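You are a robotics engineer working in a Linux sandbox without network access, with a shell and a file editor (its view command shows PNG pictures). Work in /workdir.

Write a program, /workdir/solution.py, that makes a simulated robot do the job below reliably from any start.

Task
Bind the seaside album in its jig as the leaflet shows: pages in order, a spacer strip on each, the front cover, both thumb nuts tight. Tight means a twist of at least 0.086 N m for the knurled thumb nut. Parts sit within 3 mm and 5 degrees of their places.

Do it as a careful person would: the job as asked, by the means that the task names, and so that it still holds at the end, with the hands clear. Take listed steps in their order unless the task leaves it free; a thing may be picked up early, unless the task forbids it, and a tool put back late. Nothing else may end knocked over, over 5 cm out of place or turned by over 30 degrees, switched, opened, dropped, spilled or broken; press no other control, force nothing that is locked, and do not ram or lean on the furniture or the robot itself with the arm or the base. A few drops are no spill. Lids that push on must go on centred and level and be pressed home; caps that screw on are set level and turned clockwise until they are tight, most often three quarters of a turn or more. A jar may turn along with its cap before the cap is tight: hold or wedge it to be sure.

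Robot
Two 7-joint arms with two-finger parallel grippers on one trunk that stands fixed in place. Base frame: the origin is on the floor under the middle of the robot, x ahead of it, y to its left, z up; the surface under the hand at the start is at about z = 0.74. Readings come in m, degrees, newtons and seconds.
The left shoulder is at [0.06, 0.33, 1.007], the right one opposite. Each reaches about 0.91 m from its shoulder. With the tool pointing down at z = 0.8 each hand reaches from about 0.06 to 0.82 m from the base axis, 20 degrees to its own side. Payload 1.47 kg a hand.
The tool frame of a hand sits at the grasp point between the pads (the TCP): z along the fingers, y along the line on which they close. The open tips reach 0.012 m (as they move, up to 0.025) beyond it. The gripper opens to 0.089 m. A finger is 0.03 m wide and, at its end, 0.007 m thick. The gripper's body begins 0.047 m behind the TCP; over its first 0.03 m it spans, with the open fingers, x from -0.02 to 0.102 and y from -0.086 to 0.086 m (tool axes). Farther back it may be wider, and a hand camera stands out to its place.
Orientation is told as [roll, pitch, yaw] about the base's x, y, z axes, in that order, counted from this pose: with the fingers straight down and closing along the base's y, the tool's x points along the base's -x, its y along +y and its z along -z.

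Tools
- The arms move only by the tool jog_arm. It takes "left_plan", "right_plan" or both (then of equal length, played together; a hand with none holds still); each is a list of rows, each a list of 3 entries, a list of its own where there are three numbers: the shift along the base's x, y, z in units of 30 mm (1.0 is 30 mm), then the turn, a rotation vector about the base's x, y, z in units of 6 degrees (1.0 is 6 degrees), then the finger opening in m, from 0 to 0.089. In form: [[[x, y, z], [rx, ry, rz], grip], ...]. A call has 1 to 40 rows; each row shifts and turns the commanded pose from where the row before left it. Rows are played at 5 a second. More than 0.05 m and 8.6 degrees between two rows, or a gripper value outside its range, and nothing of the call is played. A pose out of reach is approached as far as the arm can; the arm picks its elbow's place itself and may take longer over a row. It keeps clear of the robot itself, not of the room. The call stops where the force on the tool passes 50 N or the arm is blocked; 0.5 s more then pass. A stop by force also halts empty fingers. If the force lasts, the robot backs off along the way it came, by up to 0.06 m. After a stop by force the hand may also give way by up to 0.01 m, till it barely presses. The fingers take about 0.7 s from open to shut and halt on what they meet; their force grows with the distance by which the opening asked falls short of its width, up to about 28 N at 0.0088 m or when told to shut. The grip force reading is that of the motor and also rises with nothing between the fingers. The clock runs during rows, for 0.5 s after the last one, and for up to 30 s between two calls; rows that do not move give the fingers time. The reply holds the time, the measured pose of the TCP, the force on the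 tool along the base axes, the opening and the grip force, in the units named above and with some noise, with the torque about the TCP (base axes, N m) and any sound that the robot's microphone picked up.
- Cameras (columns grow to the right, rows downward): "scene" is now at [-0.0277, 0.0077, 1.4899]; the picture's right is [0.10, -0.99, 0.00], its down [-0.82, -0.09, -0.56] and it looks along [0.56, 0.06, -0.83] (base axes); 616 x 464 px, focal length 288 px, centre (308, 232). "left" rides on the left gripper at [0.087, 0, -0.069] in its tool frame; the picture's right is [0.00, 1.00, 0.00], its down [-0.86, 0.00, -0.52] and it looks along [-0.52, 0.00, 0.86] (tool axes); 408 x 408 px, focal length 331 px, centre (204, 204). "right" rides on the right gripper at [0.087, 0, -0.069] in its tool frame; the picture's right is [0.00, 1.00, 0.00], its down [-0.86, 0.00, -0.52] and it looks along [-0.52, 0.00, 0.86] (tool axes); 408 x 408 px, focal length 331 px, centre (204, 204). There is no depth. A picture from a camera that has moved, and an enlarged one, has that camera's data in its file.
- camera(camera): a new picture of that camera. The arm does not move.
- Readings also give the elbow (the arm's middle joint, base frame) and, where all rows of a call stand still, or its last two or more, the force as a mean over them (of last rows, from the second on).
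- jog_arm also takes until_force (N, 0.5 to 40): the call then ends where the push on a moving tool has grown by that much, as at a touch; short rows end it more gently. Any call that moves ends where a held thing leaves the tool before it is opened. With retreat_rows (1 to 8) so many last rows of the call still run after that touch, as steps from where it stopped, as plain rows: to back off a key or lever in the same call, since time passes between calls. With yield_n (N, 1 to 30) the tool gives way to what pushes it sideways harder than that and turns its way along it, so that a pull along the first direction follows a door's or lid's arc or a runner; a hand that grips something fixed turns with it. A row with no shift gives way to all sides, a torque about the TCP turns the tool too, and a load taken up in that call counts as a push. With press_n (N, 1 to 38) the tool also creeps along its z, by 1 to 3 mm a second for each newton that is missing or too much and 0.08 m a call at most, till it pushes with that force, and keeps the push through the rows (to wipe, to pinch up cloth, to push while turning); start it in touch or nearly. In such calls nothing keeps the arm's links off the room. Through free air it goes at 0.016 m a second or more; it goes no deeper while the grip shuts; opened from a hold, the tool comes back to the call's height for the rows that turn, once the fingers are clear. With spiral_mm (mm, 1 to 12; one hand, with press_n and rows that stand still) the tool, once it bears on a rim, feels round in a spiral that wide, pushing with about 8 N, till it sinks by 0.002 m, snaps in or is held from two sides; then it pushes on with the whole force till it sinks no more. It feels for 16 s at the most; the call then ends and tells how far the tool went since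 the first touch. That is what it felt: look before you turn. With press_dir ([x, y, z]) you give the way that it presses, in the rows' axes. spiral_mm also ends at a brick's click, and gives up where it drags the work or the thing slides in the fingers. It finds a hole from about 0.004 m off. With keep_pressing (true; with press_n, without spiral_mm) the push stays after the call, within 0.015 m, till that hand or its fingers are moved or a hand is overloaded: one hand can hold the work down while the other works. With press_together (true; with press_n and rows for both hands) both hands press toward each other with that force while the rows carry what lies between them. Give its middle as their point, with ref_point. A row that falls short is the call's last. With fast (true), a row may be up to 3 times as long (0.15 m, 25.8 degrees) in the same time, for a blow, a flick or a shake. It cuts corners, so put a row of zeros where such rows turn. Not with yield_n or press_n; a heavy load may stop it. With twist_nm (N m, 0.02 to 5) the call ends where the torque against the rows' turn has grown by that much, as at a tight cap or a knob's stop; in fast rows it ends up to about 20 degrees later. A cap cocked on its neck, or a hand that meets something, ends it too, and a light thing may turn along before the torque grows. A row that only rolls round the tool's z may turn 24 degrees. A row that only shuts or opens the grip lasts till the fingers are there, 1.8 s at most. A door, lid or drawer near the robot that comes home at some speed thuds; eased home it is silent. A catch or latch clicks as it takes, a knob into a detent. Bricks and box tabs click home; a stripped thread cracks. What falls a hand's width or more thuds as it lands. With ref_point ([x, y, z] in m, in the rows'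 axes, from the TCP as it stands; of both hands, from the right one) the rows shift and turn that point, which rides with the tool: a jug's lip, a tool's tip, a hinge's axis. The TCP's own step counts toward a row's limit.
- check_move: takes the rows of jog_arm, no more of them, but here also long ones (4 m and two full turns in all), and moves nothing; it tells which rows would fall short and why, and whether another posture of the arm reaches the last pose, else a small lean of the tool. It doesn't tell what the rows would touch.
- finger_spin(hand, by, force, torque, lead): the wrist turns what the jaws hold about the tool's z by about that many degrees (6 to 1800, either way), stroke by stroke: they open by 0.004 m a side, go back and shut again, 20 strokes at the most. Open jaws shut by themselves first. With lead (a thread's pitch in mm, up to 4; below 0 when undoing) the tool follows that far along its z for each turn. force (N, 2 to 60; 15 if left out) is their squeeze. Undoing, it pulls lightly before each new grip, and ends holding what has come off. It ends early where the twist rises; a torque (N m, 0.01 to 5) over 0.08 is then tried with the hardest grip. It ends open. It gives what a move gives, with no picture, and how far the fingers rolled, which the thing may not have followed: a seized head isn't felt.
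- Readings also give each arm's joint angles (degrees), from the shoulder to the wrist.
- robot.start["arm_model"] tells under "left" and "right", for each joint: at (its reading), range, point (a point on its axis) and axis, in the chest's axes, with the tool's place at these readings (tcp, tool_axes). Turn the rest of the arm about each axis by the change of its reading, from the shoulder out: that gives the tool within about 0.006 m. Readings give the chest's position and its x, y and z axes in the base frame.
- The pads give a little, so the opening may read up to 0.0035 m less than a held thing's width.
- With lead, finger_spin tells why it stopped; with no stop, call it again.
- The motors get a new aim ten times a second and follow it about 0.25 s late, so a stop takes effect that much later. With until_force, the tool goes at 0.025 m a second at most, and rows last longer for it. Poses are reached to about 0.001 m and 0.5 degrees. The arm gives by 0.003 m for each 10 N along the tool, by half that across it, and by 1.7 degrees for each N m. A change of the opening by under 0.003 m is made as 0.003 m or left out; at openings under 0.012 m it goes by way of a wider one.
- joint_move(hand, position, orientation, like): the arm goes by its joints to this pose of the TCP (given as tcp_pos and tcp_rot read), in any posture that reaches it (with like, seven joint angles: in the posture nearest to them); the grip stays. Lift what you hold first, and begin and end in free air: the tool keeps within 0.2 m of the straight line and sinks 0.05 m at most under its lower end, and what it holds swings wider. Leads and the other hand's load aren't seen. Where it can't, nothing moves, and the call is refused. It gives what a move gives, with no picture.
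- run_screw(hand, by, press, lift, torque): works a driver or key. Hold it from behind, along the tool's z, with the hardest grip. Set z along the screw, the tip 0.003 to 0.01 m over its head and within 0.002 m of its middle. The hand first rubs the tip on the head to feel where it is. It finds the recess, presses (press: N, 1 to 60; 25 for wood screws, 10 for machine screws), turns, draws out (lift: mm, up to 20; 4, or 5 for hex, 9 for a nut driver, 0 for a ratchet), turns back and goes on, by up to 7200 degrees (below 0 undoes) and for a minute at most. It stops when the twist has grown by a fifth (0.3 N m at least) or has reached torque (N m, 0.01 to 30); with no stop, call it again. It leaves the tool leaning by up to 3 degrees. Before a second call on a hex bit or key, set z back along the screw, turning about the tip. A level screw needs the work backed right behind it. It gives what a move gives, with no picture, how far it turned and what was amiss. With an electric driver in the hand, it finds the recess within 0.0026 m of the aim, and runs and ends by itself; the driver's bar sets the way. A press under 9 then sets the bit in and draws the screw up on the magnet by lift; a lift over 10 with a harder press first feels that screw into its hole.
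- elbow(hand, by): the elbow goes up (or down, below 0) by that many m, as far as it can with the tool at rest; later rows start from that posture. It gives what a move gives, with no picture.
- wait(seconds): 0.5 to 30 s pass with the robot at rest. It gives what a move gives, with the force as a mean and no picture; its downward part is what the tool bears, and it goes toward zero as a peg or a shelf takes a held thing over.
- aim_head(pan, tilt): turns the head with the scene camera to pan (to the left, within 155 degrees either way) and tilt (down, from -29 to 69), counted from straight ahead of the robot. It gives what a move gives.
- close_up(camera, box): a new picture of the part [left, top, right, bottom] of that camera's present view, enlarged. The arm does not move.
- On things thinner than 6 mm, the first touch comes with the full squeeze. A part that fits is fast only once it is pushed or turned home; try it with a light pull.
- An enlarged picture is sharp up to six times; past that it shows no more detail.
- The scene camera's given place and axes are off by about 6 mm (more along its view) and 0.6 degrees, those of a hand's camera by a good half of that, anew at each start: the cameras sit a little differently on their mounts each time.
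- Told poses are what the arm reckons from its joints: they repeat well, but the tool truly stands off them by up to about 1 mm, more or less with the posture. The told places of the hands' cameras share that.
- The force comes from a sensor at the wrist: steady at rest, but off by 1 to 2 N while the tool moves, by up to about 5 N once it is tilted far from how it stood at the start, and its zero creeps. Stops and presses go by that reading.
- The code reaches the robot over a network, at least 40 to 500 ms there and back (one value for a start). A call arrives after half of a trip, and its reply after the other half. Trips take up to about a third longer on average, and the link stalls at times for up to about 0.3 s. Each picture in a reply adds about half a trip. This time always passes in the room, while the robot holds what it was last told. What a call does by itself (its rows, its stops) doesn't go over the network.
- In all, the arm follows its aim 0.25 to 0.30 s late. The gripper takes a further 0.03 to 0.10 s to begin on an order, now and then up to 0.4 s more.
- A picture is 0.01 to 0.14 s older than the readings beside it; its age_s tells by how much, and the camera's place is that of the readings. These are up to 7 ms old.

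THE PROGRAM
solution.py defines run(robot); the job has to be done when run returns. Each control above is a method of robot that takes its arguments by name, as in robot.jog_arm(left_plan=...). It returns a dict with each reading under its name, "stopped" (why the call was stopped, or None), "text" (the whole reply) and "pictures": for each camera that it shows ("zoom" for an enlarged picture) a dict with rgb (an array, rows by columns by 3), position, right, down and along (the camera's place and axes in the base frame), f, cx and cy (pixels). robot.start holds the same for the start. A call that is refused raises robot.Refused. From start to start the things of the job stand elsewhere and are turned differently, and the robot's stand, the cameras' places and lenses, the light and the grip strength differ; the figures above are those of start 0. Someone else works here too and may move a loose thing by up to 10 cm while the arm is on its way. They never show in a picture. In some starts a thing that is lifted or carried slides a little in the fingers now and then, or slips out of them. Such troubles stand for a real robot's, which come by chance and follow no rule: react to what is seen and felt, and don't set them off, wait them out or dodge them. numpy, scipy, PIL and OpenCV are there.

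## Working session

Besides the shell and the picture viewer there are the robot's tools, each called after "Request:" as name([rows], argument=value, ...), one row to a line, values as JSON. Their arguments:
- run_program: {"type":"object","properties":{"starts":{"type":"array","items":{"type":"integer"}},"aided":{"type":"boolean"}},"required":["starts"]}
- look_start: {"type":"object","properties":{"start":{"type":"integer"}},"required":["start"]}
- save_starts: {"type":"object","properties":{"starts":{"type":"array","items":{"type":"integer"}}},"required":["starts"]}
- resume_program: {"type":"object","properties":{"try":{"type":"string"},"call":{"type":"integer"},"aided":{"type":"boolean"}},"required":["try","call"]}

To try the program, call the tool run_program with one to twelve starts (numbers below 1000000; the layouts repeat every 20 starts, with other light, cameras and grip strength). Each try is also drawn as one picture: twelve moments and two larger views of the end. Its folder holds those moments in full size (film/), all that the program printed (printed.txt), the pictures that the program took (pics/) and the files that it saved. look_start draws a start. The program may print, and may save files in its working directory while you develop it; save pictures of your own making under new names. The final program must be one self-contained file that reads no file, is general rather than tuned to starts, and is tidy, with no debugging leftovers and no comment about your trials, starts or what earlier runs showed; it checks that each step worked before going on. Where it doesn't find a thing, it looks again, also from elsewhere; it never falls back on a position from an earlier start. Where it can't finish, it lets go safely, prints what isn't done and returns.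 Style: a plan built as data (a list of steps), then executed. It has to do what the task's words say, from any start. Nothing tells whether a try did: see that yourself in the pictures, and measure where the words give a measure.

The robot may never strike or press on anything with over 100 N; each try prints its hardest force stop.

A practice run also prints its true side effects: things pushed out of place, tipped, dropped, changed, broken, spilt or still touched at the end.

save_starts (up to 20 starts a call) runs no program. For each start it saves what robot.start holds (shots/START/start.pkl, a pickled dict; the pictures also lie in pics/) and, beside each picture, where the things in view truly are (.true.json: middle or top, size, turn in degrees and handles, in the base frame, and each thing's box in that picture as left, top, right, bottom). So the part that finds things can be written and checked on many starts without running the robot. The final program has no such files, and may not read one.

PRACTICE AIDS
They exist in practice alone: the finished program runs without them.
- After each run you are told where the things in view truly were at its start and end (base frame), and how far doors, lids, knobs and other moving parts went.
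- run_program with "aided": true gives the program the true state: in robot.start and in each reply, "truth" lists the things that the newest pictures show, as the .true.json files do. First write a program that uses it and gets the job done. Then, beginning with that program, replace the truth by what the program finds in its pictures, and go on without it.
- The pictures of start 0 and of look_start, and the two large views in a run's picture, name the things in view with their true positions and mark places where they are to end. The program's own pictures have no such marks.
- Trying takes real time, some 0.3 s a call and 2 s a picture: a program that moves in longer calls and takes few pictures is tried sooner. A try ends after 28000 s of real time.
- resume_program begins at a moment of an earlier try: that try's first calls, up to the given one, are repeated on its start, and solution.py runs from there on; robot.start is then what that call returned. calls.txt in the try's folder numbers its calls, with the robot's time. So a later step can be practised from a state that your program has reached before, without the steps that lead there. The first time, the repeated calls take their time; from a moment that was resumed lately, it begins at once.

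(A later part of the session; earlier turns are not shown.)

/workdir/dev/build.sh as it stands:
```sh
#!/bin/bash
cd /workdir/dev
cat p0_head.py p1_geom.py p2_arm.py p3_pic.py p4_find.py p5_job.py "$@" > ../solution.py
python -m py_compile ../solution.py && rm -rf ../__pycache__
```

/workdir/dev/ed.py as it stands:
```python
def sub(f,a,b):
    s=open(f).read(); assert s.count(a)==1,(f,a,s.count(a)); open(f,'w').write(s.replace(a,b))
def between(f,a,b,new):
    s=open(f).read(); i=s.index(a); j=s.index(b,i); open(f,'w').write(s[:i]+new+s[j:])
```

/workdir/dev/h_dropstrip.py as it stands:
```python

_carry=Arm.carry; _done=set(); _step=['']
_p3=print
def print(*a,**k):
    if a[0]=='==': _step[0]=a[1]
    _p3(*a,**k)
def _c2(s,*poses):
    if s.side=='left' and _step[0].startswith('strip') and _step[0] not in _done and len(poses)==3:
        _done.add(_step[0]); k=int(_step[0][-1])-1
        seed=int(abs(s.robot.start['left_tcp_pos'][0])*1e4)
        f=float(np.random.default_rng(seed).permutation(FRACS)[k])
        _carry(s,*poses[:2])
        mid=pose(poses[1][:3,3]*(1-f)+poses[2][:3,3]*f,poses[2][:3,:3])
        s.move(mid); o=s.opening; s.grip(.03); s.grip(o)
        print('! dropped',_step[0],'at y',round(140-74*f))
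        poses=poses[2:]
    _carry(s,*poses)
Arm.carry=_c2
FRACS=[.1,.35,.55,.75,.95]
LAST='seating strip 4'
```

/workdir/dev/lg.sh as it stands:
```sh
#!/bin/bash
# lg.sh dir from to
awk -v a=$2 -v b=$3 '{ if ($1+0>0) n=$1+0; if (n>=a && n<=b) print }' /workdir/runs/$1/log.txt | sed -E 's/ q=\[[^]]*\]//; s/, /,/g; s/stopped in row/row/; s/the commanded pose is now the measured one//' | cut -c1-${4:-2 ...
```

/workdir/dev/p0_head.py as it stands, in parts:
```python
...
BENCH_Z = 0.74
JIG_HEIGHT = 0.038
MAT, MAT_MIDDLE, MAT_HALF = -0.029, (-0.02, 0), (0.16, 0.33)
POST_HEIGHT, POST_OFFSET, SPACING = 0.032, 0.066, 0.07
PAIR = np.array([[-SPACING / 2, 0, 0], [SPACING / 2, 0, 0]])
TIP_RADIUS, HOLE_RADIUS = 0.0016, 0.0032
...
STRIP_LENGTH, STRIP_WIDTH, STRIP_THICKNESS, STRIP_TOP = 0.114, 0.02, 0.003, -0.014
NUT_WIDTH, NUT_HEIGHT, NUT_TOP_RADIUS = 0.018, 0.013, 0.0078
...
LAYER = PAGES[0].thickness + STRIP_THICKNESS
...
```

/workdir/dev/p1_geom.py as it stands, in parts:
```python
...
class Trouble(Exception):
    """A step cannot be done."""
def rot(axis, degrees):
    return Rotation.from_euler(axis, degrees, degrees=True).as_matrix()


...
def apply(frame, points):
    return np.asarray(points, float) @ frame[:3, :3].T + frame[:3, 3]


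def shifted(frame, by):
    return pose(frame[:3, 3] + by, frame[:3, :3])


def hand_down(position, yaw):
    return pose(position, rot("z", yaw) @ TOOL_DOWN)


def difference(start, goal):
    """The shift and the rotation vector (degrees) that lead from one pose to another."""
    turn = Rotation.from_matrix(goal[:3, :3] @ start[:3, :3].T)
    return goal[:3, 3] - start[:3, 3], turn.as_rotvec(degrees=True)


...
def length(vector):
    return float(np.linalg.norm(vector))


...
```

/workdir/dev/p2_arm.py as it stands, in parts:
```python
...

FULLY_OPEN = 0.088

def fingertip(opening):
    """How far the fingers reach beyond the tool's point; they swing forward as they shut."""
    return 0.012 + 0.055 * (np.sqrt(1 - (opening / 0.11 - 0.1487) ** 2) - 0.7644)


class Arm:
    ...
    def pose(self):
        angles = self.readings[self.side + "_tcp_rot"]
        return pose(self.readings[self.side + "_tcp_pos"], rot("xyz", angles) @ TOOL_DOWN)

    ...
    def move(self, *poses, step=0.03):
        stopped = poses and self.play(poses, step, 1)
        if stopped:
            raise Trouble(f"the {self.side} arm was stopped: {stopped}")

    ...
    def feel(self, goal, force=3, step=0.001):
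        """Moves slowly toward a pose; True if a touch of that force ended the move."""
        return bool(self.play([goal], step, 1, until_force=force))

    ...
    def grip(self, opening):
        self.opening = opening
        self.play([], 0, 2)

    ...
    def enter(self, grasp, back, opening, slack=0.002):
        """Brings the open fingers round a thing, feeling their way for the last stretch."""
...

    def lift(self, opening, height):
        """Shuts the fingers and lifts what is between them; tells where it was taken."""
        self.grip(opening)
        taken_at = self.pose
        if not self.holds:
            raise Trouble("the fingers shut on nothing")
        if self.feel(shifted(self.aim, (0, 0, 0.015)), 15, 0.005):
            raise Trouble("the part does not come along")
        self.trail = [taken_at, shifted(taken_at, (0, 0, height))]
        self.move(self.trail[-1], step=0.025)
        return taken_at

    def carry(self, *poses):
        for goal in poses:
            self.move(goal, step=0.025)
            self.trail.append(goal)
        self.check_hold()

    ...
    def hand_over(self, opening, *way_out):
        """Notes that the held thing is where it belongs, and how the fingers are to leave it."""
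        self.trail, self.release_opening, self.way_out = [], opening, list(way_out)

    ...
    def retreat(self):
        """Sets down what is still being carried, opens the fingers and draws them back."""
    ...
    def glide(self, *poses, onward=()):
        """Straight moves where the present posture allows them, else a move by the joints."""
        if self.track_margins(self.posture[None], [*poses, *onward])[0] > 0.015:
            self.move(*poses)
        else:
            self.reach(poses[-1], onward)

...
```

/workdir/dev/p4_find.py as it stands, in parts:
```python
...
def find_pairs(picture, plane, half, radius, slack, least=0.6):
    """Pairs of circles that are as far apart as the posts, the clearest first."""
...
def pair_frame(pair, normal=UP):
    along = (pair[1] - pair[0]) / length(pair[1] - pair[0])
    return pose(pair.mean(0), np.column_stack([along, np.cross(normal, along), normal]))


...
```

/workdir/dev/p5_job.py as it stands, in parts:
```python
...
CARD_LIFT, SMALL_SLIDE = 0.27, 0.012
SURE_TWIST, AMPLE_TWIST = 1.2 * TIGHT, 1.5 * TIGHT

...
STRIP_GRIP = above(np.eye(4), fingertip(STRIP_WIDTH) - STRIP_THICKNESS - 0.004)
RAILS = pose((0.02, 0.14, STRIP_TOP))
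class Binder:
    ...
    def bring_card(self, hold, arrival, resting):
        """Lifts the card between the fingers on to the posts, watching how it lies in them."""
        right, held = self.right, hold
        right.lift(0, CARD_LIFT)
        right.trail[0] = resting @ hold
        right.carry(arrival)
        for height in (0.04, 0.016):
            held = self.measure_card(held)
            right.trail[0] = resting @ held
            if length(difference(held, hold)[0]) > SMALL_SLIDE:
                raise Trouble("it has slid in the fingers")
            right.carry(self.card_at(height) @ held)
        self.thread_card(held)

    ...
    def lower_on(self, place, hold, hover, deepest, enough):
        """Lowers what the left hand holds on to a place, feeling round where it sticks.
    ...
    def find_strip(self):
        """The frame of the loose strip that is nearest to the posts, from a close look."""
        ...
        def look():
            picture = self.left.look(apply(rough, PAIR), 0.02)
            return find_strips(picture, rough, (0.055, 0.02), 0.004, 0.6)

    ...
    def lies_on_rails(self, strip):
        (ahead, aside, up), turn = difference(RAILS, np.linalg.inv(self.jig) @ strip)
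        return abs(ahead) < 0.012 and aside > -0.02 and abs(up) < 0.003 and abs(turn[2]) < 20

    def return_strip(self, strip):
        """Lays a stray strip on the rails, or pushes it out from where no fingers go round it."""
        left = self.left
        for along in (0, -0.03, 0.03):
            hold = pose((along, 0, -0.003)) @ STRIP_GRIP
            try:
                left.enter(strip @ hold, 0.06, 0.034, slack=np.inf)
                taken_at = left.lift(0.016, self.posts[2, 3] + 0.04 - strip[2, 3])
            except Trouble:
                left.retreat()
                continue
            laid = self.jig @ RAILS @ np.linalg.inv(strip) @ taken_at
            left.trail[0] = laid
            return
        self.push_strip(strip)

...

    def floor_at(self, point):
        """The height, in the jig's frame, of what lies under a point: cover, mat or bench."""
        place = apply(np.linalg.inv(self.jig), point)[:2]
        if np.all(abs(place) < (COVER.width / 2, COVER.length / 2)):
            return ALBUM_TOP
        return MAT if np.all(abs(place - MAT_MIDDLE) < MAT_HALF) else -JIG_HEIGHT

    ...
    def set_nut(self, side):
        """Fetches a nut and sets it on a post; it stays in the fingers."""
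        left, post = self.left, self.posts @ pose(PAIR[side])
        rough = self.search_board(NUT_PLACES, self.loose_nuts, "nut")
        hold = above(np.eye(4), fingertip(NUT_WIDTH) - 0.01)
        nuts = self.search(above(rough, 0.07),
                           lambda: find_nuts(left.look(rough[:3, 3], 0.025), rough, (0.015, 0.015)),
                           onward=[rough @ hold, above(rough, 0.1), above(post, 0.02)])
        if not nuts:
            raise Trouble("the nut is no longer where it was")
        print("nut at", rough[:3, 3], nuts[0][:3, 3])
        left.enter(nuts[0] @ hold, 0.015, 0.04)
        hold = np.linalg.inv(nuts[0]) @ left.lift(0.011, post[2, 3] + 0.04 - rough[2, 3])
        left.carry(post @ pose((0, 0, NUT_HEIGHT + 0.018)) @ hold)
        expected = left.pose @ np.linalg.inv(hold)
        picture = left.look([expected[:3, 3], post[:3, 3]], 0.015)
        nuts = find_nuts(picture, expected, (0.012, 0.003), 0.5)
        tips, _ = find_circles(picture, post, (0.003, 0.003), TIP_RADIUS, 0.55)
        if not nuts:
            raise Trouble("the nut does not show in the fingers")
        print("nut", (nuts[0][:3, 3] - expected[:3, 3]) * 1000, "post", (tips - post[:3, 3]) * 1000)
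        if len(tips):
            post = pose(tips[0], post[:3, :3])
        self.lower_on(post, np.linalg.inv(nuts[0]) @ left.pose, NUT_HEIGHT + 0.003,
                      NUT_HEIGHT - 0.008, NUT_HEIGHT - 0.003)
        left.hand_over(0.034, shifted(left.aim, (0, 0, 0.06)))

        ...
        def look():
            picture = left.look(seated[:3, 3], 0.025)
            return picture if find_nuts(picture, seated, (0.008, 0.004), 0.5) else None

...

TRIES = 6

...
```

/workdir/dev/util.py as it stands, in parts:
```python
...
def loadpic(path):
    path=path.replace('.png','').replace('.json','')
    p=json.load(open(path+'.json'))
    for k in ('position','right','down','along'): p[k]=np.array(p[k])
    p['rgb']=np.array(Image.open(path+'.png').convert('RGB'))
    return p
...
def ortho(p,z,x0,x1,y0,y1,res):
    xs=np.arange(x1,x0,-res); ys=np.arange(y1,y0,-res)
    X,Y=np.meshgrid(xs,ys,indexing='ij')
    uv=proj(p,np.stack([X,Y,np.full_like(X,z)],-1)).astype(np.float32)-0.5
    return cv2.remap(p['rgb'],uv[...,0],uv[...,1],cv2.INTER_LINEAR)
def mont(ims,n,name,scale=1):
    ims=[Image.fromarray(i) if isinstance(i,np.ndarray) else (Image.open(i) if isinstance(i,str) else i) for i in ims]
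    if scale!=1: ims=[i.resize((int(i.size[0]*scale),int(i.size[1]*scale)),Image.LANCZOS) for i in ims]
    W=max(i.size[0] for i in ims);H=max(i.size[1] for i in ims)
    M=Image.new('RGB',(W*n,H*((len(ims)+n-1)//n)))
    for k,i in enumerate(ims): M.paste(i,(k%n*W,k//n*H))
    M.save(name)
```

Request:
run_program(starts=[4005,4010])

```text
start 4005: the program ran to its end; ended at 670 s after 366 calls; force stops 0; side effects: none; picture: runs/041_start4005/film.png
truly, at the start (base frame, m): whale album page middle [0.4, -0.24, 0.825], turned 90.0 degrees; spacer strip middle [0.42, 0.12, 0.762], turned -90.0 degrees; seahorse album page middle [0.4, -0.152, 0.825], turned 90.0 degrees; spacer strip middle [0.42, 0.172, 0.762], turned -90.0 degrees; octopus album page middle [0.4, -0.284, 0.825], turned 90.0 degrees; spacer strip middle [0.42, 0.224, 0.762], turned -90.0 degrees; compass album page middle [0.4, -0.196, 0.825], turned 90.0 degrees; spacer strip middle [0.42, 0.276, 0.762], turned -90.0 degrees; album front cover middle [0.4, -0.331, 0.828], turned -3.0 degrees; knurled thumb nut middle [0.295, 0.14, 0.755], turned 90.0 degrees; knurled thumb nut middle [0.294, 0.212, 0.755], turned -166.0 degrees; album back cover middle [0.4, -0.02, 0.792], turned -90.0 degrees; album leaflet middle [0.659, -0.06, 0.873], turned -88.0 degrees; album project board middle [0.38, -0.02, 0.76], turned -90.0 degrees
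truly, at the end (base frame, m): whale album page middle [0.398, -0.02, 0.781], turned -91.0 degrees; spacer strip middle [0.4, 0.045, 0.782], turned -90.0 degrees; seahorse album page middle [0.399, -0.02, 0.786], turned -91.0 degrees; spacer strip middle [0.401, 0.091, 0.75], turned -80.0 degrees; octopus album page middle [0.4, -0.283, 0.825], turned 90.0 degrees; spacer strip middle [0.42, 0.224, 0.762], turned -90.0 degrees; compass album page middle [0.4, -0.195, 0.825], turned 90.0 degrees; spacer strip middle [0.42, 0.276, 0.762], turned -90.0 degrees; album front cover middle [0.4, -0.331, 0.828], turned -2.0 degrees; knurled thumb nut middle [0.295, 0.14, 0.755], turned 90.0 degrees; knurled thumb nut middle [0.294, 0.212, 0.755], turned -166.0 degrees; cotton cloth middle [0.548, 0.519, 0.759], its own corners [[0.619, 0.631, 0.755], [0.523, 0.595, 0.741], [0.414, 0.587, 0.741], [0.594, 0.413, 0.741]], 31% lying open; album back cover middle [0.399, -0.02, 0.792], turned -90.0 degrees; album project board middle [0.38, -0.02, 0.76], turned -90.0 degrees
! dropped strip 1 at y 133
strip 1: the part has left the fingers
! dropped strip 2 at y 70
strip 2: the part has left the fingers
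Not done: strip 2, seating strip 2, page 3, seating page 3, strip 3, seating strip 3, page 4, seating page 4, strip 4, seating strip 4
cpu 13.5

start 4010: the program ran to its end; ended at 431 s after 270 calls; force stops 0; side effects: none; picture: runs/041_start4010/film.png
truly, at the start (base frame, m): whale album page middle [0.65, -0.19, 0.825], turned 90.0 degrees; spacer strip middle [0.67, 0.17, 0.762], turned -90.0 degrees; seahorse album page middle [0.65, -0.102, 0.825], turned 90.0 degrees; spacer strip middle [0.67, 0.222, 0.762], turned -90.0 degrees; octopus album page middle [0.65, -0.234, 0.825], turned 90.0 degrees; spacer strip middle [0.67, 0.274, 0.762], turned -90.0 degrees; compass album page middle [0.65, -0.146, 0.825], turned 90.0 degrees; spacer strip middle [0.67, 0.326, 0.762], turned -90.0 degrees; album front cover middle [0.65, -0.279, 0.828], turned 90.0 degrees; knurled thumb nut middle [0.563, 0.184, 0.755], turned -48.0 degrees; knurled thumb nut middle [0.545, 0.27, 0.755], turned 90.0 degrees; album back cover middle [0.65, 0.03, 0.792], turned -90.0 degrees; album project board middle [0.63, 0.03, 0.76], turned -90.0 degrees
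truly, at the end (base frame, m): whale album page middle [0.646, 0.03, 0.781], turned -91.0 degrees; spacer strip middle [0.651, 0.138, 0.75], turned 90.0 degrees; seahorse album page middle [0.649, -0.1, 0.825], turned 90.0 degrees; spacer strip middle [0.668, 0.223, 0.762], turned -90.0 degrees; octopus album page middle [0.649, -0.232, 0.825], turned 90.0 degrees; spacer strip middle [0.667, 0.275, 0.762], turned -90.0 degrees; compass album page middle [0.649, -0.144, 0.825], turned 90.0 degrees; spacer strip middle [0.667, 0.327, 0.762], turned -90.0 degrees; album front cover middle [0.65, -0.28, 0.828], turned -18.0 degrees; knurled thumb nut middle [0.561, 0.184, 0.755], turned -47.0 degrees; knurled thumb nut middle [0.542, 0.27, 0.755], turned 90.0 degrees; cotton cloth middle [0.798, 0.569, 0.759], its own corners [[0.869, 0.681, 0.755], [0.773, 0.645, 0.741], [0.664, 0.637, 0.741], [0.844, 0.463, 0.741]], 31% lying open; album back cover middle [0.648, 0.03, 0.792], turned -90.0 degrees; album project board middle [0.628, 0.031, 0.76], turned -90.0 degrees
! dropped strip 1 at y 84
strip 1: the part has left the fingers
Not done: strip 1, seating strip 1, page 2, seating page 2, strip 2, seating strip 2, page 3, seating page 3, strip 3, seating strip 3, page 4, seating page 4, strip 4, seating strip 4
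cpu 9.7
```

```bash
cd /workdir/dev; grep -n '^>> ==\|strip at' ../runs/041_start4010/log.txt | tail -16 | cut -c1-140; grep -n '^>> ==\|strip at' ../runs/041_start4005/log.txt | tail -14| cut -c1-140
```

```text
8:>> == finding the posts 5
19:>> == calibrating the hand camera 14
32:>> == page 1 24
72:>> == seating page 1 54
81:>> == strip 1 61
87:>> strip at [0.6698 0.1712 0.7639] [0.6697 0.1717 0.7641] -0.0015610371384388636
109:>> == strip 1 83
115:>> strip at [0.6554 0.1389 0.7524] [0.655  0.139  0.7521] -0.3853591685074561
150:>> == strip 1 120
156:>> strip at [0.6531 0.1387 0.7519] [0.6529 0.1391 0.752 ] -0.3911498592039378
191:>> == strip 1 157
197:>> strip at [0.6527 0.1388 0.7522] [0.6528 0.1392 0.7521] -0.47197367301347
232:>> == strip 1 194
238:>> strip at [0.6506 0.1392 0.7519] [0.6506 0.1394 0.752 ] -0.2431675658775235
273:>> == strip 1 231
279:>> strip at [0.6506 0.1394 0.7526] [0.6507 0.1396 0.7523] -0.28252170974537105
157:>> == page 2 122
193:>> == seating page 2 150
202:>> == strip 2 157
208:>> strip at [0.4223 0.1736 0.7631] [0.421  0.1731 0.7624] -0.15645995939391777
230:>> == strip 2 179
236:>> strip at [0.4025 0.0931 0.7498] [0.4017 0.0924 0.7506] 9.73492777704127
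271:>> == strip 2 216
277:>> strip at [0.4029 0.0928 0.7508] [0.4019 0.0921 0.7509] 9.739178070384604
312:>> == strip 2 253
318:>> strip at [0.4029 0.0927 0.7504] [0.402  0.0923 0.751 ] 9.731385555661719
353:>> == strip 2 290
359:>> strip at [0.4029 0.0928 0.7509] [0.4019 0.0919 0.751 ] 9.72060292485648
394:>> == strip 2 327
400:>> strip at [0.4028 0.0926 0.7506] [0.4018 0.0918 0.751 ] 9.700083286306436
```

```bash
cd /workdir/dev; ./lg.sh 041_start4010 87 116 190; python - <<'E'
from util import *
import glob
a=sorted(glob.glob('/workdir/runs/041_start4010/p08[4-9].png')); b=sorted(glob.glob('/workdir/runs/041_start4005/p18[0-5].png'))
print(a,b); mont(a[:2]+b[:2],4,'/workdir/view/a.png')
E
```

```text
87 jog_a l t=144.2 p=[0.6558,0.1391,0.8326] r=[0.0,0.1,179.9] F=[-0.1,-0.2,0.3] T=[0.02,-0.04,0.0] w=0.0876 g=0.1   
88 close_up left [107,95,293,281]
>> strip at [0.6554 0.1389 0.7524] [0.655  0.139  0.7521] -0.3853591685074561
89 jog_a l t=145.9 p=[0.6555,0.1389,0.8329] r=[0.0,0.1,179.3] F=[-0.2,-0.2,-0.1] T=[0.04,-0.05,0.0] w=0.0339 g=0.0   
90 jog_a l t=146.9 p=[0.6548,0.1386,0.8268] r=[0.0,0.1,179.3] F=[0.0,-0.3,0.0] T=[0.03,-0.01,0.0] w=0.0339 g=0.1   
91 jog_a l t=149.8 p=[0.6551,0.1389,0.7998] r=[0.1,0.1,179.3] F=[-0.1,0.1,0.8] T=[0.01,0.02,-0.01] w=0.0339 g=0.1 {'until_force': 3.5} STOP row 11 (left hand): touch 
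92 jog_a l t=150.8 p=[0.6552,0.1387,0.7998] r=[0.0,0.1,179.3] F=[0.0,-0.1,0.4] T=[0.02,0.0,-0.01] w=0.0339 g=0.0   
93 jog_a l t=152.0 p=[0.6549,0.1394,0.7997] r=[0.1,0.1,179.5] F=[0.1,-0.3,0.1] T=[0.03,0.02,-0.01] w=0.016 g=0.1   
94 jog_a l t=153.2 p=[0.6549,0.1394,0.7997] r=[0.1,0.1,179.5] F=[0.1,-0.2,0.0] T=[0.03,0.01,0.0] w=0.0339 g=0.1   
95 jog_a l t=155.1 p=[0.6554,0.1381,0.8275] r=[0.2,-0.3,-179.9] F=[0.3,-0.1,0.3] T=[0.01,0.04,-0.01] w=0.0339 g=0.1   
96 jog_a l t=156.1 p=[0.6554,0.1394,0.833] r=[0.2,-0.2,-180.0] F=[-0.3,-0.4,0.0] T=[0.05,-0.05,-0.01] w=0.0339 g=0.0   
97 jog_a l t=157.1 p=[0.6554,0.1394,0.8329] r=[0.1,-0.3,-180.0] F=[-0.3,-0.3,-0.1] T=[0.04,-0.05,-0.01] w=0.0339 g=0.1   
98 jog_a l t=158.3 p=[0.6249,0.1393,0.8276] r=[0.1,-0.2,-180.0] F=[0.1,-0.2,0.2] T=[0.03,0.0,0.01] w=0.0339 g=0.1   
99 jog_a l t=160.8 p=[0.6246,0.1383,0.8044] r=[0.2,-0.3,-180.0] F=[-0.3,-0.3,0.6] T=[0.04,0.01,-0.01] w=0.0339 g=0.0 {'until_force': 3.5} STOP row 10 (left hand): touch 
100 jog_a l t=161.8 p=[0.6245,0.1394,0.8046] r=[0.1,-0.3,-180.0] F=[0.1,-0.2,0.1] T=[0.02,0.01,0.0] w=0.0339 g=0.1   
101 jog_a l t=163.0 p=[0.6245,0.1394,0.8046] r=[0.1,-0.3,-180.0] F=[0.1,-0.3,0.0] T=[0.02,0.01,0.0] w=0.016 g=0.0   
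102 jog_a l t=164.2 p=[0.6245,0.1394,0.8046] r=[0.1,-0.3,-180.0] F=[0.1,-0.3,0.0] T=[0.04,0.01,-0.01] w=0.0339 g=0.1   
103 jog_a l t=165.8 p=[0.6255,0.1388,0.8277] r=[-0.4,0.3,179.6] F=[-0.2,-0.1,0.0] T=[0.01,-0.03,-0.01] w=0.0339 g=0.1   
104 jog_a l t=167.0 p=[0.6552,0.1391,0.8326] r=[-0.4,0.2,179.5] F=[0.0,-0.2,0.0] T=[0.03,-0.01,-0.01] w=0.0339 g=0.0   
105 jog_a l t=168.0 p=[0.6551,0.1392,0.8327] r=[-0.4,0.2,179.6] F=[0.0,-0.1,0.0] T=[0.01,0.0,-0.01] w=0.0339 g=0.1   
106 jog_a l t=169.2 p=[0.685,0.1388,0.8265] r=[-0.4,0.2,179.5] F=[-0.2,0.0,0.3] T=[0.0,-0.04,0.0] w=0.0339 g=0.1   
107 jog_a l t=171.8 p=[0.6855,0.1394,0.8044] r=[-0.4,0.2,179.6] F=[-0.2,0.6,0.8] T=[0.03,-0.01,0.0] w=0.0336 g=0.0 {'until_force': 3.5} STOP row 10 (left hand): touch 
108 jog_a l t=172.8 p=[0.6855,0.1388,0.8045] r=[-0.4,0.2,179.6] F=[0.0,-0.1,0.5] T=[0.02,0.01,0.0] w=0.0339 g=0.1   
109 jog_a l t=174.0 p=[0.6855,0.1389,0.8045] r=[-0.4,0.2,179.6] F=[0.1,-0.1,0.1] T=[0.01,0.02,0.0] w=0.016 g=0.0   
110 jog_a l t=175.2 p=[0.6849,0.139,0.8051] r=[-0.4,0.2,179.6] F=[-0.2,-0.1,0.1] T=[0.02,-0.03,-0.01] w=0.0339 g=0.0   
111 jog_a l t=176.8 p=[0.6849,0.1385,0.8266] r=[0.1,0.2,179.6] F=[0.0,-0.1,0.1] T=[0.0,0.0,-0.01] w=0.0339 g=0.1   
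112 jog_a l t=178.0 p=[0.655,0.1396,0.8335] r=[0.1,0.2,179.6] F=[0.0,-0.1,0.1] T=[0.01,-0.01,-0.01] w=0.0339 g=0.0   
113 jog_a l t=179.2 p=[0.655,0.1396,0.8334] r=[0.1,0.2,179.6] F=[0.0,-0.1,0.2] T=[0.01,-0.01,-0.01] w=0.0 g=22.4   
114 jog_a l t=180.6 p=[0.732,0.1416,0.8395] r=[0.2,-0.1,179.5] F=[0.0,0.0,0.3] T=[-0.02,-0.01,-0.01] w=0.0 g=22.5   
115 jog_a l t=186.2 p=[0.7322,0.1419,0.7733] r=[0.2,0.0,179.5] F=[0.1,-0.4,0.6] T=[0.01,-0.02,-0.01] w=0.0 g=22.1 {'until_force': 3} STOP row 25 (left hand): touch 
116 jog_a l t=187.2 p=[0.7321,0.1418,0.7741] r=[0.2,0.0,179.5] F=[0.0,-0.1,0.1] T=[0.0,0.0,0.0] w=0.0 g=22.7   
['/workdir/runs/041_start4010/p086.png', '/workdir/runs/041_start4010/p088.png'] ['/workdir/runs/041_start4005/p182.png', '/workdir/runs/041_start4005/p184.png']
```

View /workdir/view/a.png

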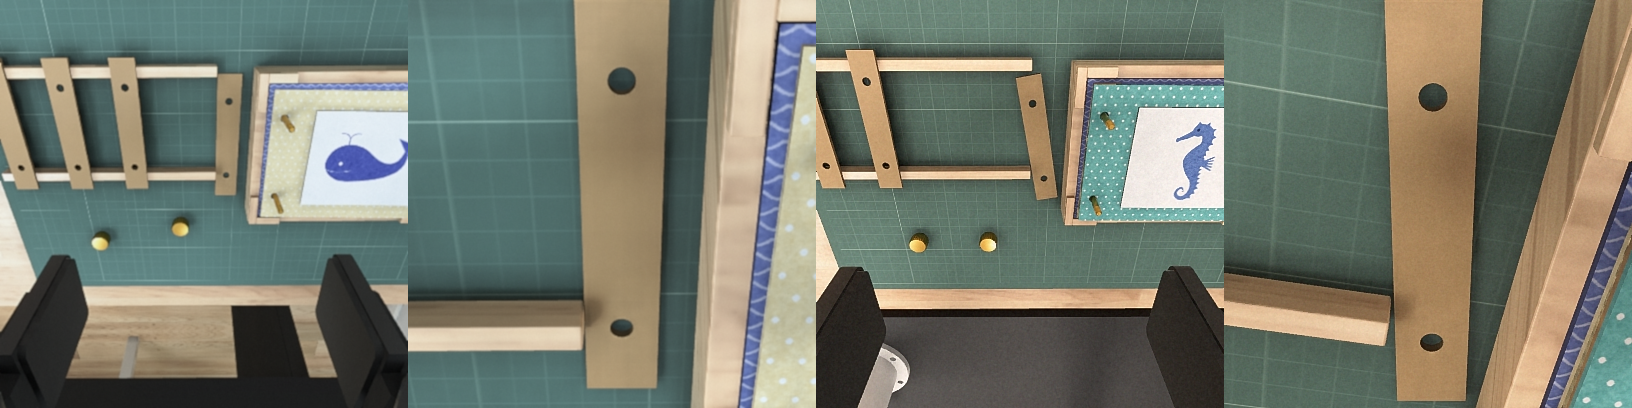

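```bash
cd /workdir/dev; ./lg.sh 041_start4010 117 119 230; ./lg.sh 041_start4010 151 156 230; echo; ./lg.sh 041_start4005 210 215 230; python - <<'E'
from util import *
p=loadpic('/workdir/runs/041_start4010/p086')
a=ortho(p,.761,.55,.78,.05,.25,.0004); b=ortho(p,.749,.55,.78,.05,.25,.0004)
for im in (a,b):
    for y in np.arange(.06,.25,.02):
        u=int((.25-y)/.0004); cv2.line(im,(u,0),(u,12),(255,0,0),1); cv2.putText(im,'%d'%round((y-.03)*1e3),(u-10,26),0,.4,(255,0,0))
    for x in np.arange(.56,.78,.02):
        v=int((.78-x)/.0004); cv2.line(im,(0,v),(12,v),(255,0,0),1); cv2.putText(im,'%d'%round((x-.65)*1e3),(14,v+4),0,.4,(255,0,0))
mont([a,b],2,'/workdir/view/a.png')
E
```

```text
117 jog_a l t=188.7 p=[0.7255,0.1415,0.7759] r=[0.3,0.5,179.5] F=[2.2,-0.3,1.2] T=[0.01,-0.02,-0.02] w=0.0 g=22.3 {'until_force': 8} STOP row 4 (left hand): touch 
118 jog_a l t=190.4 p=[0.7248,0.1413,0.8552] r=[0.4,0.2,179.5] F=[-0.1,-0.2,0.2] T=[0.02,-0.02,-0.01] w=0.0 g=22.7   
119 jog_a l t=193.6 p=[0.65,0.1633,0.8724] r=[-0.2,34.6,90.0] F=[1.7,0.2,1.3] T=[0.09,0.21,-0.14] w=0.0 g=22.3   
151 jog_a l t=237.5 p=[0.73,0.143,0.8406] r=[0.0,0.0,-180.0] F=[-0.1,0.1,0.5] T=[0.01,-0.03,-0.02] w=0.0 g=22.9   
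152 jog_a l t=243.1 p=[0.7301,0.1419,0.7736] r=[0.0,0.0,-179.9] F=[-0.1,-1.3,-0.4] T=[0.01,0.01,0.0] w=0.0 g=22.8 {'until_force': 3} STOP row 25 (left hand): touch 
153 jog_a l t=244.1 p=[0.7306,0.1418,0.7742] r=[0.0,0.0,-180.0] F=[0.0,-0.7,0.0] T=[0.02,0.0,0.0] w=0.0 g=22.6   
154 jog_a l t=247.2 p=[0.6795,0.1421,0.7762] r=[0.0,-0.1,180.0] F=[-2.2,0.3,4.3] T=[0.02,-0.03,-0.02] w=0.0 g=21.9 {'until_force': 8} STOP row 13 (left hand): touch 
155 jog_a l t=248.8 p=[0.6803,0.142,0.8551] r=[0.0,0.0,-180.0] F=[0.2,-0.1,0.3] T=[0.01,0.02,-0.01] w=0.0 g=22.5   
156 jog_a l t=252.0 p=[0.6511,0.1641,0.8748] r=[0.1,35.4,90.0] F=[2.1,0.0,1.2] T=[0.1,0.24,-0.19] w=0.0 g=23.4   

210 jog_a l t=377.0 p=[0.477,0.1105,0.8387] r=[-0.2,0.0,-170.2] F=[-0.3,0.2,0.2] T=[-0.01,-0.04,0.0] w=0.0 g=22.7   
211 jog_a l t=381.9 p=[0.477,0.1093,0.785] r=[-0.2,0.0,-170.2] F=[-0.7,0.4,1.8] T=[0.01,-0.03,-0.01] w=0.0 g=22.5 {'until_force': 3} STOP row 21 (left hand): touch 
212 jog_a l t=383.0 p=[0.4771,0.1095,0.786] r=[-0.2,0.0,-170.2] F=[-0.3,0.1,0.2] T=[0.0,-0.06,0.0] w=0.0 g=21.9   
213 jog_a l t=388.6 p=[0.369,0.0908,0.786] r=[-0.2,0.0,-170.2] F=[-0.1,0.1,0.2] T=[0.0,-0.02,0.0] w=0.0 g=21.7 {'until_force': 8}  
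214 jog_a l t=390.4 p=[0.3689,0.0911,0.8657] r=[0.0,-0.1,-170.3] F=[-0.1,0.1,0.2] T=[0.01,-0.03,-0.02] w=0.0 g=22.0   
215 jog_a l t=394.2 p=[0.3995,0.1105,0.8738] r=[-0.2,35.2,89.8] F=[-0.1,-0.2,0.4] T=[0.06,-0.03,0.01] w=0.0 g=22.2   
```

View /workdir/view/a.png

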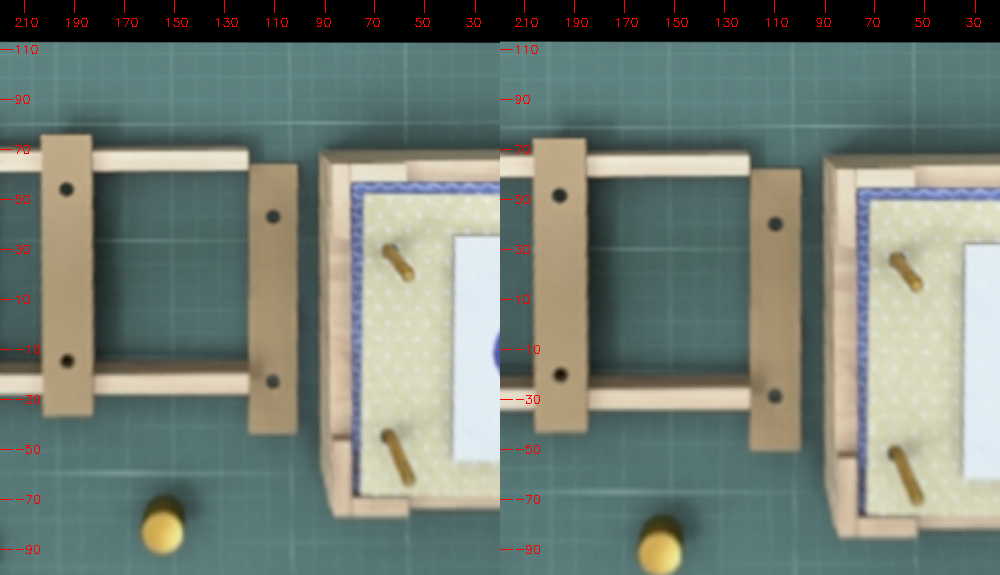

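```bash
cd /workdir/dev; python - <<'E'
from ed import *
between('p5_job.py','    def return_strip','    def floor_at','''    def clears_jig(self, pinch):
        """Whether the fingers have room beside the jig's wall to pinch a strip at this place."""
        corners = [(x, y, 0) for x in (-0.015, 0.015) for y in (-0.028, 0, 0.028)]
        places = apply(np.linalg.inv(self.jig) @ pinch, corners)
        return places[0, 2] > -0.006 or (abs(places[:, :2]) > JIG_HALF).any(1).all()

    def return_strip(self, strip):
        """Lays a stray strip back on the rails, pinching it wherever the fingers get round it."""
        left = self.left
        pinches = [strip @ pose((along, 0, 0)) for along in (0, -0.02, 0.02, -0.04, 0.04)]
        pinches = list(filter(self.clears_jig, pinches))
        for pinch in pinches:
            try:
                left.enter(pinch @ STRIP_GRIP, 0.06, 0.03, slack=0.0065)
                taken_at = left.lift(STRIP_WIDTH, self.posts[2, 3] + 0.02 - strip[2, 3])
                left.trail[0] = self.jig @ RAILS @ np.linalg.inv(strip) @ taken_at
                return
            except Trouble as trouble:
                print(f"a stray strip: {trouble}")
            finally:
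                left.retreat()
        self.sweep_gap()

    def sweep_gap(self):
        """Pushes a strip out from between the jig and the rails, with the fingers' flat backs."""
        left = self.left
        upright = hand_down((0, 0, fingertip(0)), 90)
        start = self.jig @ pose((0.11, GAP_OFFSET, MAT), rot("x", -8)) @ upright
        stroke = -0.125 * self.jig[:3, 0]
        left.grip(0)
        left.glide(shifted(start, (0, 0, 0.08)), onward=[start, shifted(start, stroke)])
        left.move(shifted(start, (0, 0, 0.02)))
        left.feel(shifted(start, (0, 0, -0.003)), 3)
        left.feel(shifted(left.aim, stroke), 6, 0.005)
        left.move(shifted(left.aim, -0.02 * stroke), shifted(left.aim, (0, 0, 0.08)))

    def add_strip(self, level):
        left = self.left
        is_bare, self.top = self.top and not self.top[0], None
        strip = self.find_strip()
        if not self.lies_on_rails(strip):
            return self.return_strip(strip)
        if not is_bare:
            raise Trouble("the page is not seen to be bare")
        left.enter(strip @ STRIP_GRIP, 0.012, 0.034)
        hold = np.linalg.inv(strip) @ left.lift(STRIP_WIDTH, 0.02)
        rails = self.jig @ RAILS
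        left.carry(rails @ pose((0, 0, 0.02)) @ hold, rails @ pose((0, 0, 0.068)) @ hold,
                   self.posts @ pose((0, 0, 0.018)) @ hold)
        expected = left.pose @ np.linalg.inv(hold)
        picture = left.look(apply(expected, PAIR), 0.02)
        pairs = find_pairs(picture, expected, (0.055, 0.005), HOLE_RADIUS, 0.005, 0.4)
        if not pairs:
            raise Trouble("the strip's holes do not show")
        seen = pair_frame(pairs[0], expected[:3, 2])
        print("strip", *difference(expected, seen), length(pairs[0][0] - pairs[0][1]))
        seat = LAYER * (level + 1) - POST_HEIGHT
        hold = np.linalg.inv(seen) @ left.pose
        self.lower_on(self.posts, hold, 0.006, seat - 0.001, seat + 0.007)
        left.move(shifted(left.aim, (0, 0, 0.0015)), step=0.002)
        left.hand_over(0.026, shifted(left.aim, (0, 0, 0.02)), shifted(left.aim, (0, 0, 0.07)))
        left.retreat()
        left.grip(FULLY_OPEN)

''')
sub('p2_arm.py','''    def lift(self, opening, height):
        """Shuts the fingers and lifts what is between them; tells where it was taken."""
        self.grip(opening)
        taken_at = self.pose
        if not self.holds:
            raise Trouble("the fingers shut on nothing")
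''','''    def lift(self, size, height):
        """Shuts the fingers on a thing of that size and lifts it; tells where it was taken."""
        self.grip(max(size - SQUEEZE, 0))
        taken_at = self.pose
        if not self.holds or self.width > size + 0.003:
            raise Trouble("the part is not between the fingers")
''')
sub('p2_arm.py','FULLY_OPEN = 0.088','FULLY_OPEN, SQUEEZE = 0.088, 0.006')
sub('p5_job.py','right.lift(0, CARD_LIFT)','right.lift(0.005, CARD_LIFT)')
sub('p5_job.py','left.lift(0.011, post','left.lift(NUT_WIDTH, post')
sub('p0_head.py','JIG_HEIGHT = 0.038','JIG_HEIGHT, JIG_HALF, GAP_OFFSET = 0.038, (0.07, 0.09), 0.104')
sub('p5_job.py','TRIES = 6','TRIES = 8')
E
grep -h "jog_a l" ../runs/036_start400[0-3]/log.txt | grep -o 'w=0.01[5-9][0-9]* g=[0-9.]*\|w=0.02[01][0-9]* g=[0-9.]*' | awk '{print $1}' | sort | uniq -c | tr '\n' ' '; ./build.sh devhook.py h_dropstrip.py
```

```text
      7 w=0.0175      22 w=0.0177       1 w=0.0179       6 w=0.018      18 w=0.0183       6 w=0.0184      19 w=0.0185      42 w=0.0199      44 w=0.0201 
```

```bash
cd /workdir/dev; python - <<'E'
from ed import *
sub('p2_arm.py','''    def lift(self, size, height):
        """Shuts the fingers on a thing of that size and lifts it; tells where it was taken."""
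        self.grip(max(size - SQUEEZE, 0))
        taken_at = self.pose
        if not self.holds or self.width > size + 0.003:
''','''    def lift(self, opening, height):
        """Shuts the fingers and lifts what is between them; tells where it was taken."""
        self.grip(opening)
        taken_at = self.pose
        if not self.holds or self.width > opening + 0.008:
''')
sub('p2_arm.py','FULLY_OPEN, SQUEEZE = 0.088, 0.006','FULLY_OPEN = 0.088')
sub('p5_job.py','right.lift(0.005, CARD_LIFT)','right.lift(0, CARD_LIFT)')
sub('p5_job.py','left.lift(NUT_WIDTH, post','left.lift(NUT_SQUEEZE, post')
s=open('p5_job.py').read().replace('left.lift(STRIP_WIDTH,','left.lift(STRIP_SQUEEZE,'); open('p5_job.py','w').write(s)
sub('p5_job.py','SURE_TWIST, AMPLE','STRIP_SQUEEZE, NUT_SQUEEZE = STRIP_WIDTH - 0.004, NUT_WIDTH - 0.006\nSURE_TWIST, AMPLE')
E
./build.sh devhook.py h_dropstrip.py
```

```text
(no output)
```

Request:
run_program(starts=[4005,4010])

```text
start 4005: the program ran to its end; ended at 642 s after 363 calls; force stops 0; side effects: none; picture: runs/042_start4005/film.png
truly, at the start (base frame, m): whale album page middle [0.4, -0.24, 0.825], turned 90.0 degrees; spacer strip middle [0.42, 0.12, 0.762], turned -90.0 degrees; seahorse album page middle [0.4, -0.152, 0.825], turned 90.0 degrees; spacer strip middle [0.42, 0.172, 0.762], turned -90.0 degrees; octopus album page middle [0.4, -0.284, 0.825], turned 90.0 degrees; spacer strip middle [0.42, 0.224, 0.762], turned -90.0 degrees; compass album page middle [0.4, -0.196, 0.825], turned 90.0 degrees; spacer strip middle [0.42, 0.276, 0.762], turned -90.0 degrees; album front cover middle [0.4, -0.331, 0.828], turned -3.0 degrees; knurled thumb nut middle [0.295, 0.14, 0.755], turned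 90.0 degrees; knurled thumb nut middle [0.294, 0.212, 0.755], turned -166.0 degrees; album back cover middle [0.4, -0.02, 0.792], turned -90.0 degrees; album leaflet middle [0.659, -0.06, 0.873], turned -88.0 degrees; album project board middle [0.38, -0.02, 0.76], turned -90.0 degrees
truly, at the end (base frame, m): whale album page middle [0.398, -0.02, 0.78], turned -91.0 degrees; spacer strip middle [0.4, 0.046, 0.781], turned -90.0 degrees; seahorse album page middle [0.398, -0.02, 0.785], turned -91.0 degrees; spacer strip middle [0.408, 0.09, 0.756], turned -90.0 degrees; octopus album page middle [0.4, -0.02, 0.79], turned -90.0 degrees; spacer strip middle [0.399, 0.045, 0.786], turned -90.0 degrees; compass album page middle [0.4, -0.195, 0.825], turned 90.0 degrees; spacer strip middle [0.409, 0.079, 0.755], turned -90.0 degrees; album front cover middle [0.4, -0.331, 0.828], turned -2.0 degrees; knurled thumb nut middle [0.295, 0.14, 0.755], turned 90.0 degrees; knurled thumb nut middle [0.294, 0.212, 0.755], turned -166.0 degrees; cotton cloth middle [0.548, 0.519, 0.759], its own corners [[0.619, 0.631, 0.755], [0.523, 0.595, 0.741], [0.414, 0.587, 0.741], [0.594, 0.413, 0.741]], 31% lying open; album back cover middle [0.4, -0.02, 0.792], turned -90.0 degrees; album project board middle [0.38, -0.02, 0.76], turned -90.0 degrees
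! dropped strip 1 at y 133
strip 1: the part has left the fingers
! dropped strip 2 at y 70
strip 2: the part has left the fingers
! dropped strip 3 at y 99
strip 3: the part has left the fingers
strip 3: the left arm finds no free way to [0.169 0.311 0.903]
strip 3: the left arm finds no free way to [0.168 0.311 0.902]
strip 3: the spacer strip is no longer where it was
strip 3: the left arm finds no free way to [0.169 0.31  0.903]
strip 3: the left arm finds no free way to [0.168 0.31  0.902]
strip 3: the left arm finds no free way to [0.169 0.31  0.903]
strip 3: the left arm finds no free way to [0.169 0.31  0.903]
Not done: strip 3, seating strip 3, page 4, seating page 4, strip 4, seating strip 4
cpu 30.6

start 4010: the program ran to its end; ended at 308 s after 175 calls; force stops 0; side effects: none; picture: runs/042_start4010/film.png
truly, at the start (base frame, m): whale album page middle [0.65, -0.19, 0.825], turned 90.0 degrees; spacer strip middle [0.67, 0.17, 0.762], turned -90.0 degrees; seahorse album page middle [0.65, -0.102, 0.825], turned 90.0 degrees; spacer strip middle [0.67, 0.222, 0.762], turned -90.0 degrees; octopus album page middle [0.65, -0.234, 0.825], turned 90.0 degrees; spacer strip middle [0.67, 0.274, 0.762], turned -90.0 degrees; compass album page middle [0.65, -0.146, 0.825], turned 90.0 degrees; spacer strip middle [0.67, 0.326, 0.762], turned -90.0 degrees; album front cover middle [0.65, -0.279, 0.828], turned 90.0 degrees; knurled thumb nut middle [0.563, 0.184, 0.755], turned -48.0 degrees; knurled thumb nut middle [0.545, 0.27, 0.755], turned 90.0 degrees; album back cover middle [0.65, 0.03, 0.792], turned -90.0 degrees; album project board middle [0.63, 0.03, 0.76], turned -90.0 degrees
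truly, at the end (base frame, m): whale album page middle [0.638, 0.03, 0.781], turned -90.0 degrees; spacer strip middle [0.643, 0.134, 0.75], turned 91.0 degrees; seahorse album page middle [0.644, -0.1, 0.825], turned 91.0 degrees; spacer strip middle [0.657, 0.223, 0.762], turned -89.0 degrees; octopus album page middle [0.647, -0.232, 0.825], turned 91.0 degrees; spacer strip middle [0.656, 0.275, 0.762], turned -89.0 degrees; compass album page middle [0.645, -0.144, 0.825], turned 91.0 degrees; spacer strip middle [0.655, 0.327, 0.762], turned -89.0 degrees; album front cover middle [0.648, -0.28, 0.828], turned 0.0 degrees; knurled thumb nut middle [0.551, 0.183, 0.755], turned -46.0 degrees; knurled thumb nut middle [0.531, 0.268, 0.755], turned 91.0 degrees; cotton cloth middle [0.798, 0.569, 0.759], its own corners [[0.869, 0.681, 0.755], [0.773, 0.645, 0.741], [0.664, 0.637, 0.741], [0.844, 0.463, 0.741]], 31% lying open; album back cover middle [0.641, 0.03, 0.792], turned -89.0 degrees; album project board middle [0.621, 0.03, 0.76], turned -89.0 degrees
! dropped strip 1 at y 84
strip 1: the part has left the fingers
Not done: strip 1, seating strip 1, page 2, seating page 2, strip 2, seating strip 2, page 3, seating page 3, strip 3, seating strip 3, page 4, seating page 4, strip 4, seating strip 4
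cpu 10.9
```

```bash
cd /workdir/dev; ./lg.sh 042_start4010 88 110 200; python - <<'E'
from util import *
import glob,re
L=open('/workdir/runs/042_start4005/log.txt').read()
i=L.index('dropped strip 3'); ns=[int(n) for n in re.findall(r'\n(\d+) camera left',L[i:])]
j=L.index('dropped strip 2'); ms=[int(n) for n in re.findall(r'\n(\d+) camera left',L[j:])]
print(ns[:3],ms[:2]); mont(['/workdir/runs/042_start4005/p%03d.png'%n for n in (ms[0],ns[0])],2,'/workdir/view/a.png',1.6)
E
```

```text
88 jog_a l t=144.7 p=[0.6547,0.1356,0.8327] r=[0.1,-0.2,179.6] F=[0.0,-0.2,0.2] T=[0.02,-0.01,0.0] w=0.0 g=22.3   
89 joint l t=147.5 p=[0.7597,0.1392,0.8524] r=[-0.1,8.0,89.8] F=[0.3,-0.2,-0.2] T=[0.03,0.02,-0.02] w=0.0 g=22.5 dq=3   
90 jog_a l t=148.9 p=[0.7594,0.1389,0.793] r=[0.2,8.0,90.4] F=[0.3,-0.3,0.1] T=[0.02,0.04,-0.02] w=0.0 g=22.4   
91 jog_a l t=153.7 p=[0.7593,0.139,0.7752] r=[0.3,8.0,90.4] F=[0.4,-0.2,0.9] T=[0.05,0.08,-0.02] w=0.0 g=22.9 {'until_force': 3} STOP row 21 (left hand): touch 
92 jog_a l t=156.1 p=[0.7263,0.1386,0.7752] r=[0.3,8.0,90.4] F=[0.3,-0.4,0.3] T=[0.06,0.04,-0.02] w=0.0 g=22.4 {'until_force': 6} STOP row 9 (left hand): touch 
93 jog_a l t=157.7 p=[0.7267,0.1385,0.8549] r=[0.2,8.0,90.4] F=[0.7,-0.3,0.1] T=[0.03,0.1,-0.02] w=0.0 g=22.7   
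94 jog_a l t=159.3 p=[0.6501,0.1638,0.8736] r=[-0.3,35.0,90.1] F=[1.9,0.0,1.3] T=[0.11,0.22,-0.15] w=0.0 g=22.5   
95 close_up left [118,71,287,240]
>> posts [-0.8697 -0.2795 -0.9422 -0.1616]
>> top [167.5353 166.5753 141.0728] [171.4416 170.2384 144.114 ] 0.0017816871 (array(57.3583,dtype=float32),array(0.1594,dtype=float32))
>> == strip 1 95
96 jog_a l t=161.1 p=[0.6502,0.1633,0.8736] r=[-0.2,35.0,90.1] F=[1.9,-0.2,1.5] T=[0.13,0.23,-0.15] w=0.0876 g=0.1   
97 jog_a l t=164.3 p=[0.673,0.1615,0.9617] r=[-0.4,0.1,-179.9] F=[0.0,-0.5,0.0] T=[0.06,-0.02,0.0] w=0.0876 g=0.2   
98 camera left 
99 jog_a l t=166.8 p=[0.653,0.135,0.8334] r=[0.0,-0.1,179.5] F=[-0.2,-0.1,0.1] T=[0.02,-0.03,-0.01] w=0.0876 g=0.0   
100 close_up left [106,94,292,280]
>> strip at [0.6529 0.1355 0.7529] [0.6533 0.1354 0.7522] -0.5190735549698129
101 jog_a l t=168.6 p=[0.6531,0.135,0.8338] r=[0.0,-0.1,179.5] F=[-0.2,-0.1,0.1] T=[0.03,-0.03,-0.01] w=0.0 g=22.9   
102 joint l t=171.4 p=[0.7586,0.1393,0.8531] r=[-0.1,7.8,90.2] F=[0.1,0.0,0.5] T=[0.0,0.01,-0.01] w=0.0 g=22.7 dq=1   
103 jog_a l t=173.0 p=[0.7585,0.1386,0.792] r=[0.0,8.2,90.3] F=[0.4,-0.2,0.5] T=[0.03,0.06,-0.02] w=0.0 g=23.1   
104 jog_a l t=177.8 p=[0.7582,0.1385,0.7753] r=[0.0,8.2,90.3] F=[0.4,-0.1,0.6] T=[0.04,0.11,-0.01] w=0.0 g=22.8 {'until_force': 3} STOP row 21 (left hand): touch 
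105 jog_a l t=180.2 p=[0.7249,0.1385,0.7752] r=[0.0,8.2,90.2] F=[0.5,-0.2,0.2] T=[0.04,0.08,-0.02] w=0.0 g=22.1 {'until_force': 6} STOP row 9 (left hand): touch 
106 jog_a l t=181.9 p=[0.7254,0.1382,0.8553] r=[0.0,8.2,90.3] F=[0.5,-0.2,0.2] T=[0.03,0.08,-0.02] w=0.0 g=21.9   
107 jog_a l t=183.5 p=[0.6493,0.1639,0.8733] r=[-0.3,35.1,90.1] F=[1.5,0.3,1.4] T=[0.09,0.19,-0.14] w=0.0 g=22.4   
108 close_up left [118,70,287,239]
>> posts [-1.761   0.1483 -1.8377  0.4496]
>> top [170.6135 169.4146 143.6845] [172.6785 171.3711 144.8922] 0.0036002034 (array(57.1769,dtype=float32),array(0.1609,dtype=float32))
>> == strip 1 108
109 jog_a l t=185.3 p=[0.6495,0.1636,0.8736] r=[-0.3,35.0,90.1] F=[1.7,0.2,1.6] T=[0.11,0.2,-0.15] w=0.0879 g=0.1   
110 jog_a l t=188.6 p=[0.6708,0.1614,0.9614] r=[-0.2,0.0,-179.5] F=[-0.2,0.2,-0.1] T=[-0.01,-0.02,-0.01] w=0.0879 g=0.1   
[275, 277, 279] [184, 251]
```

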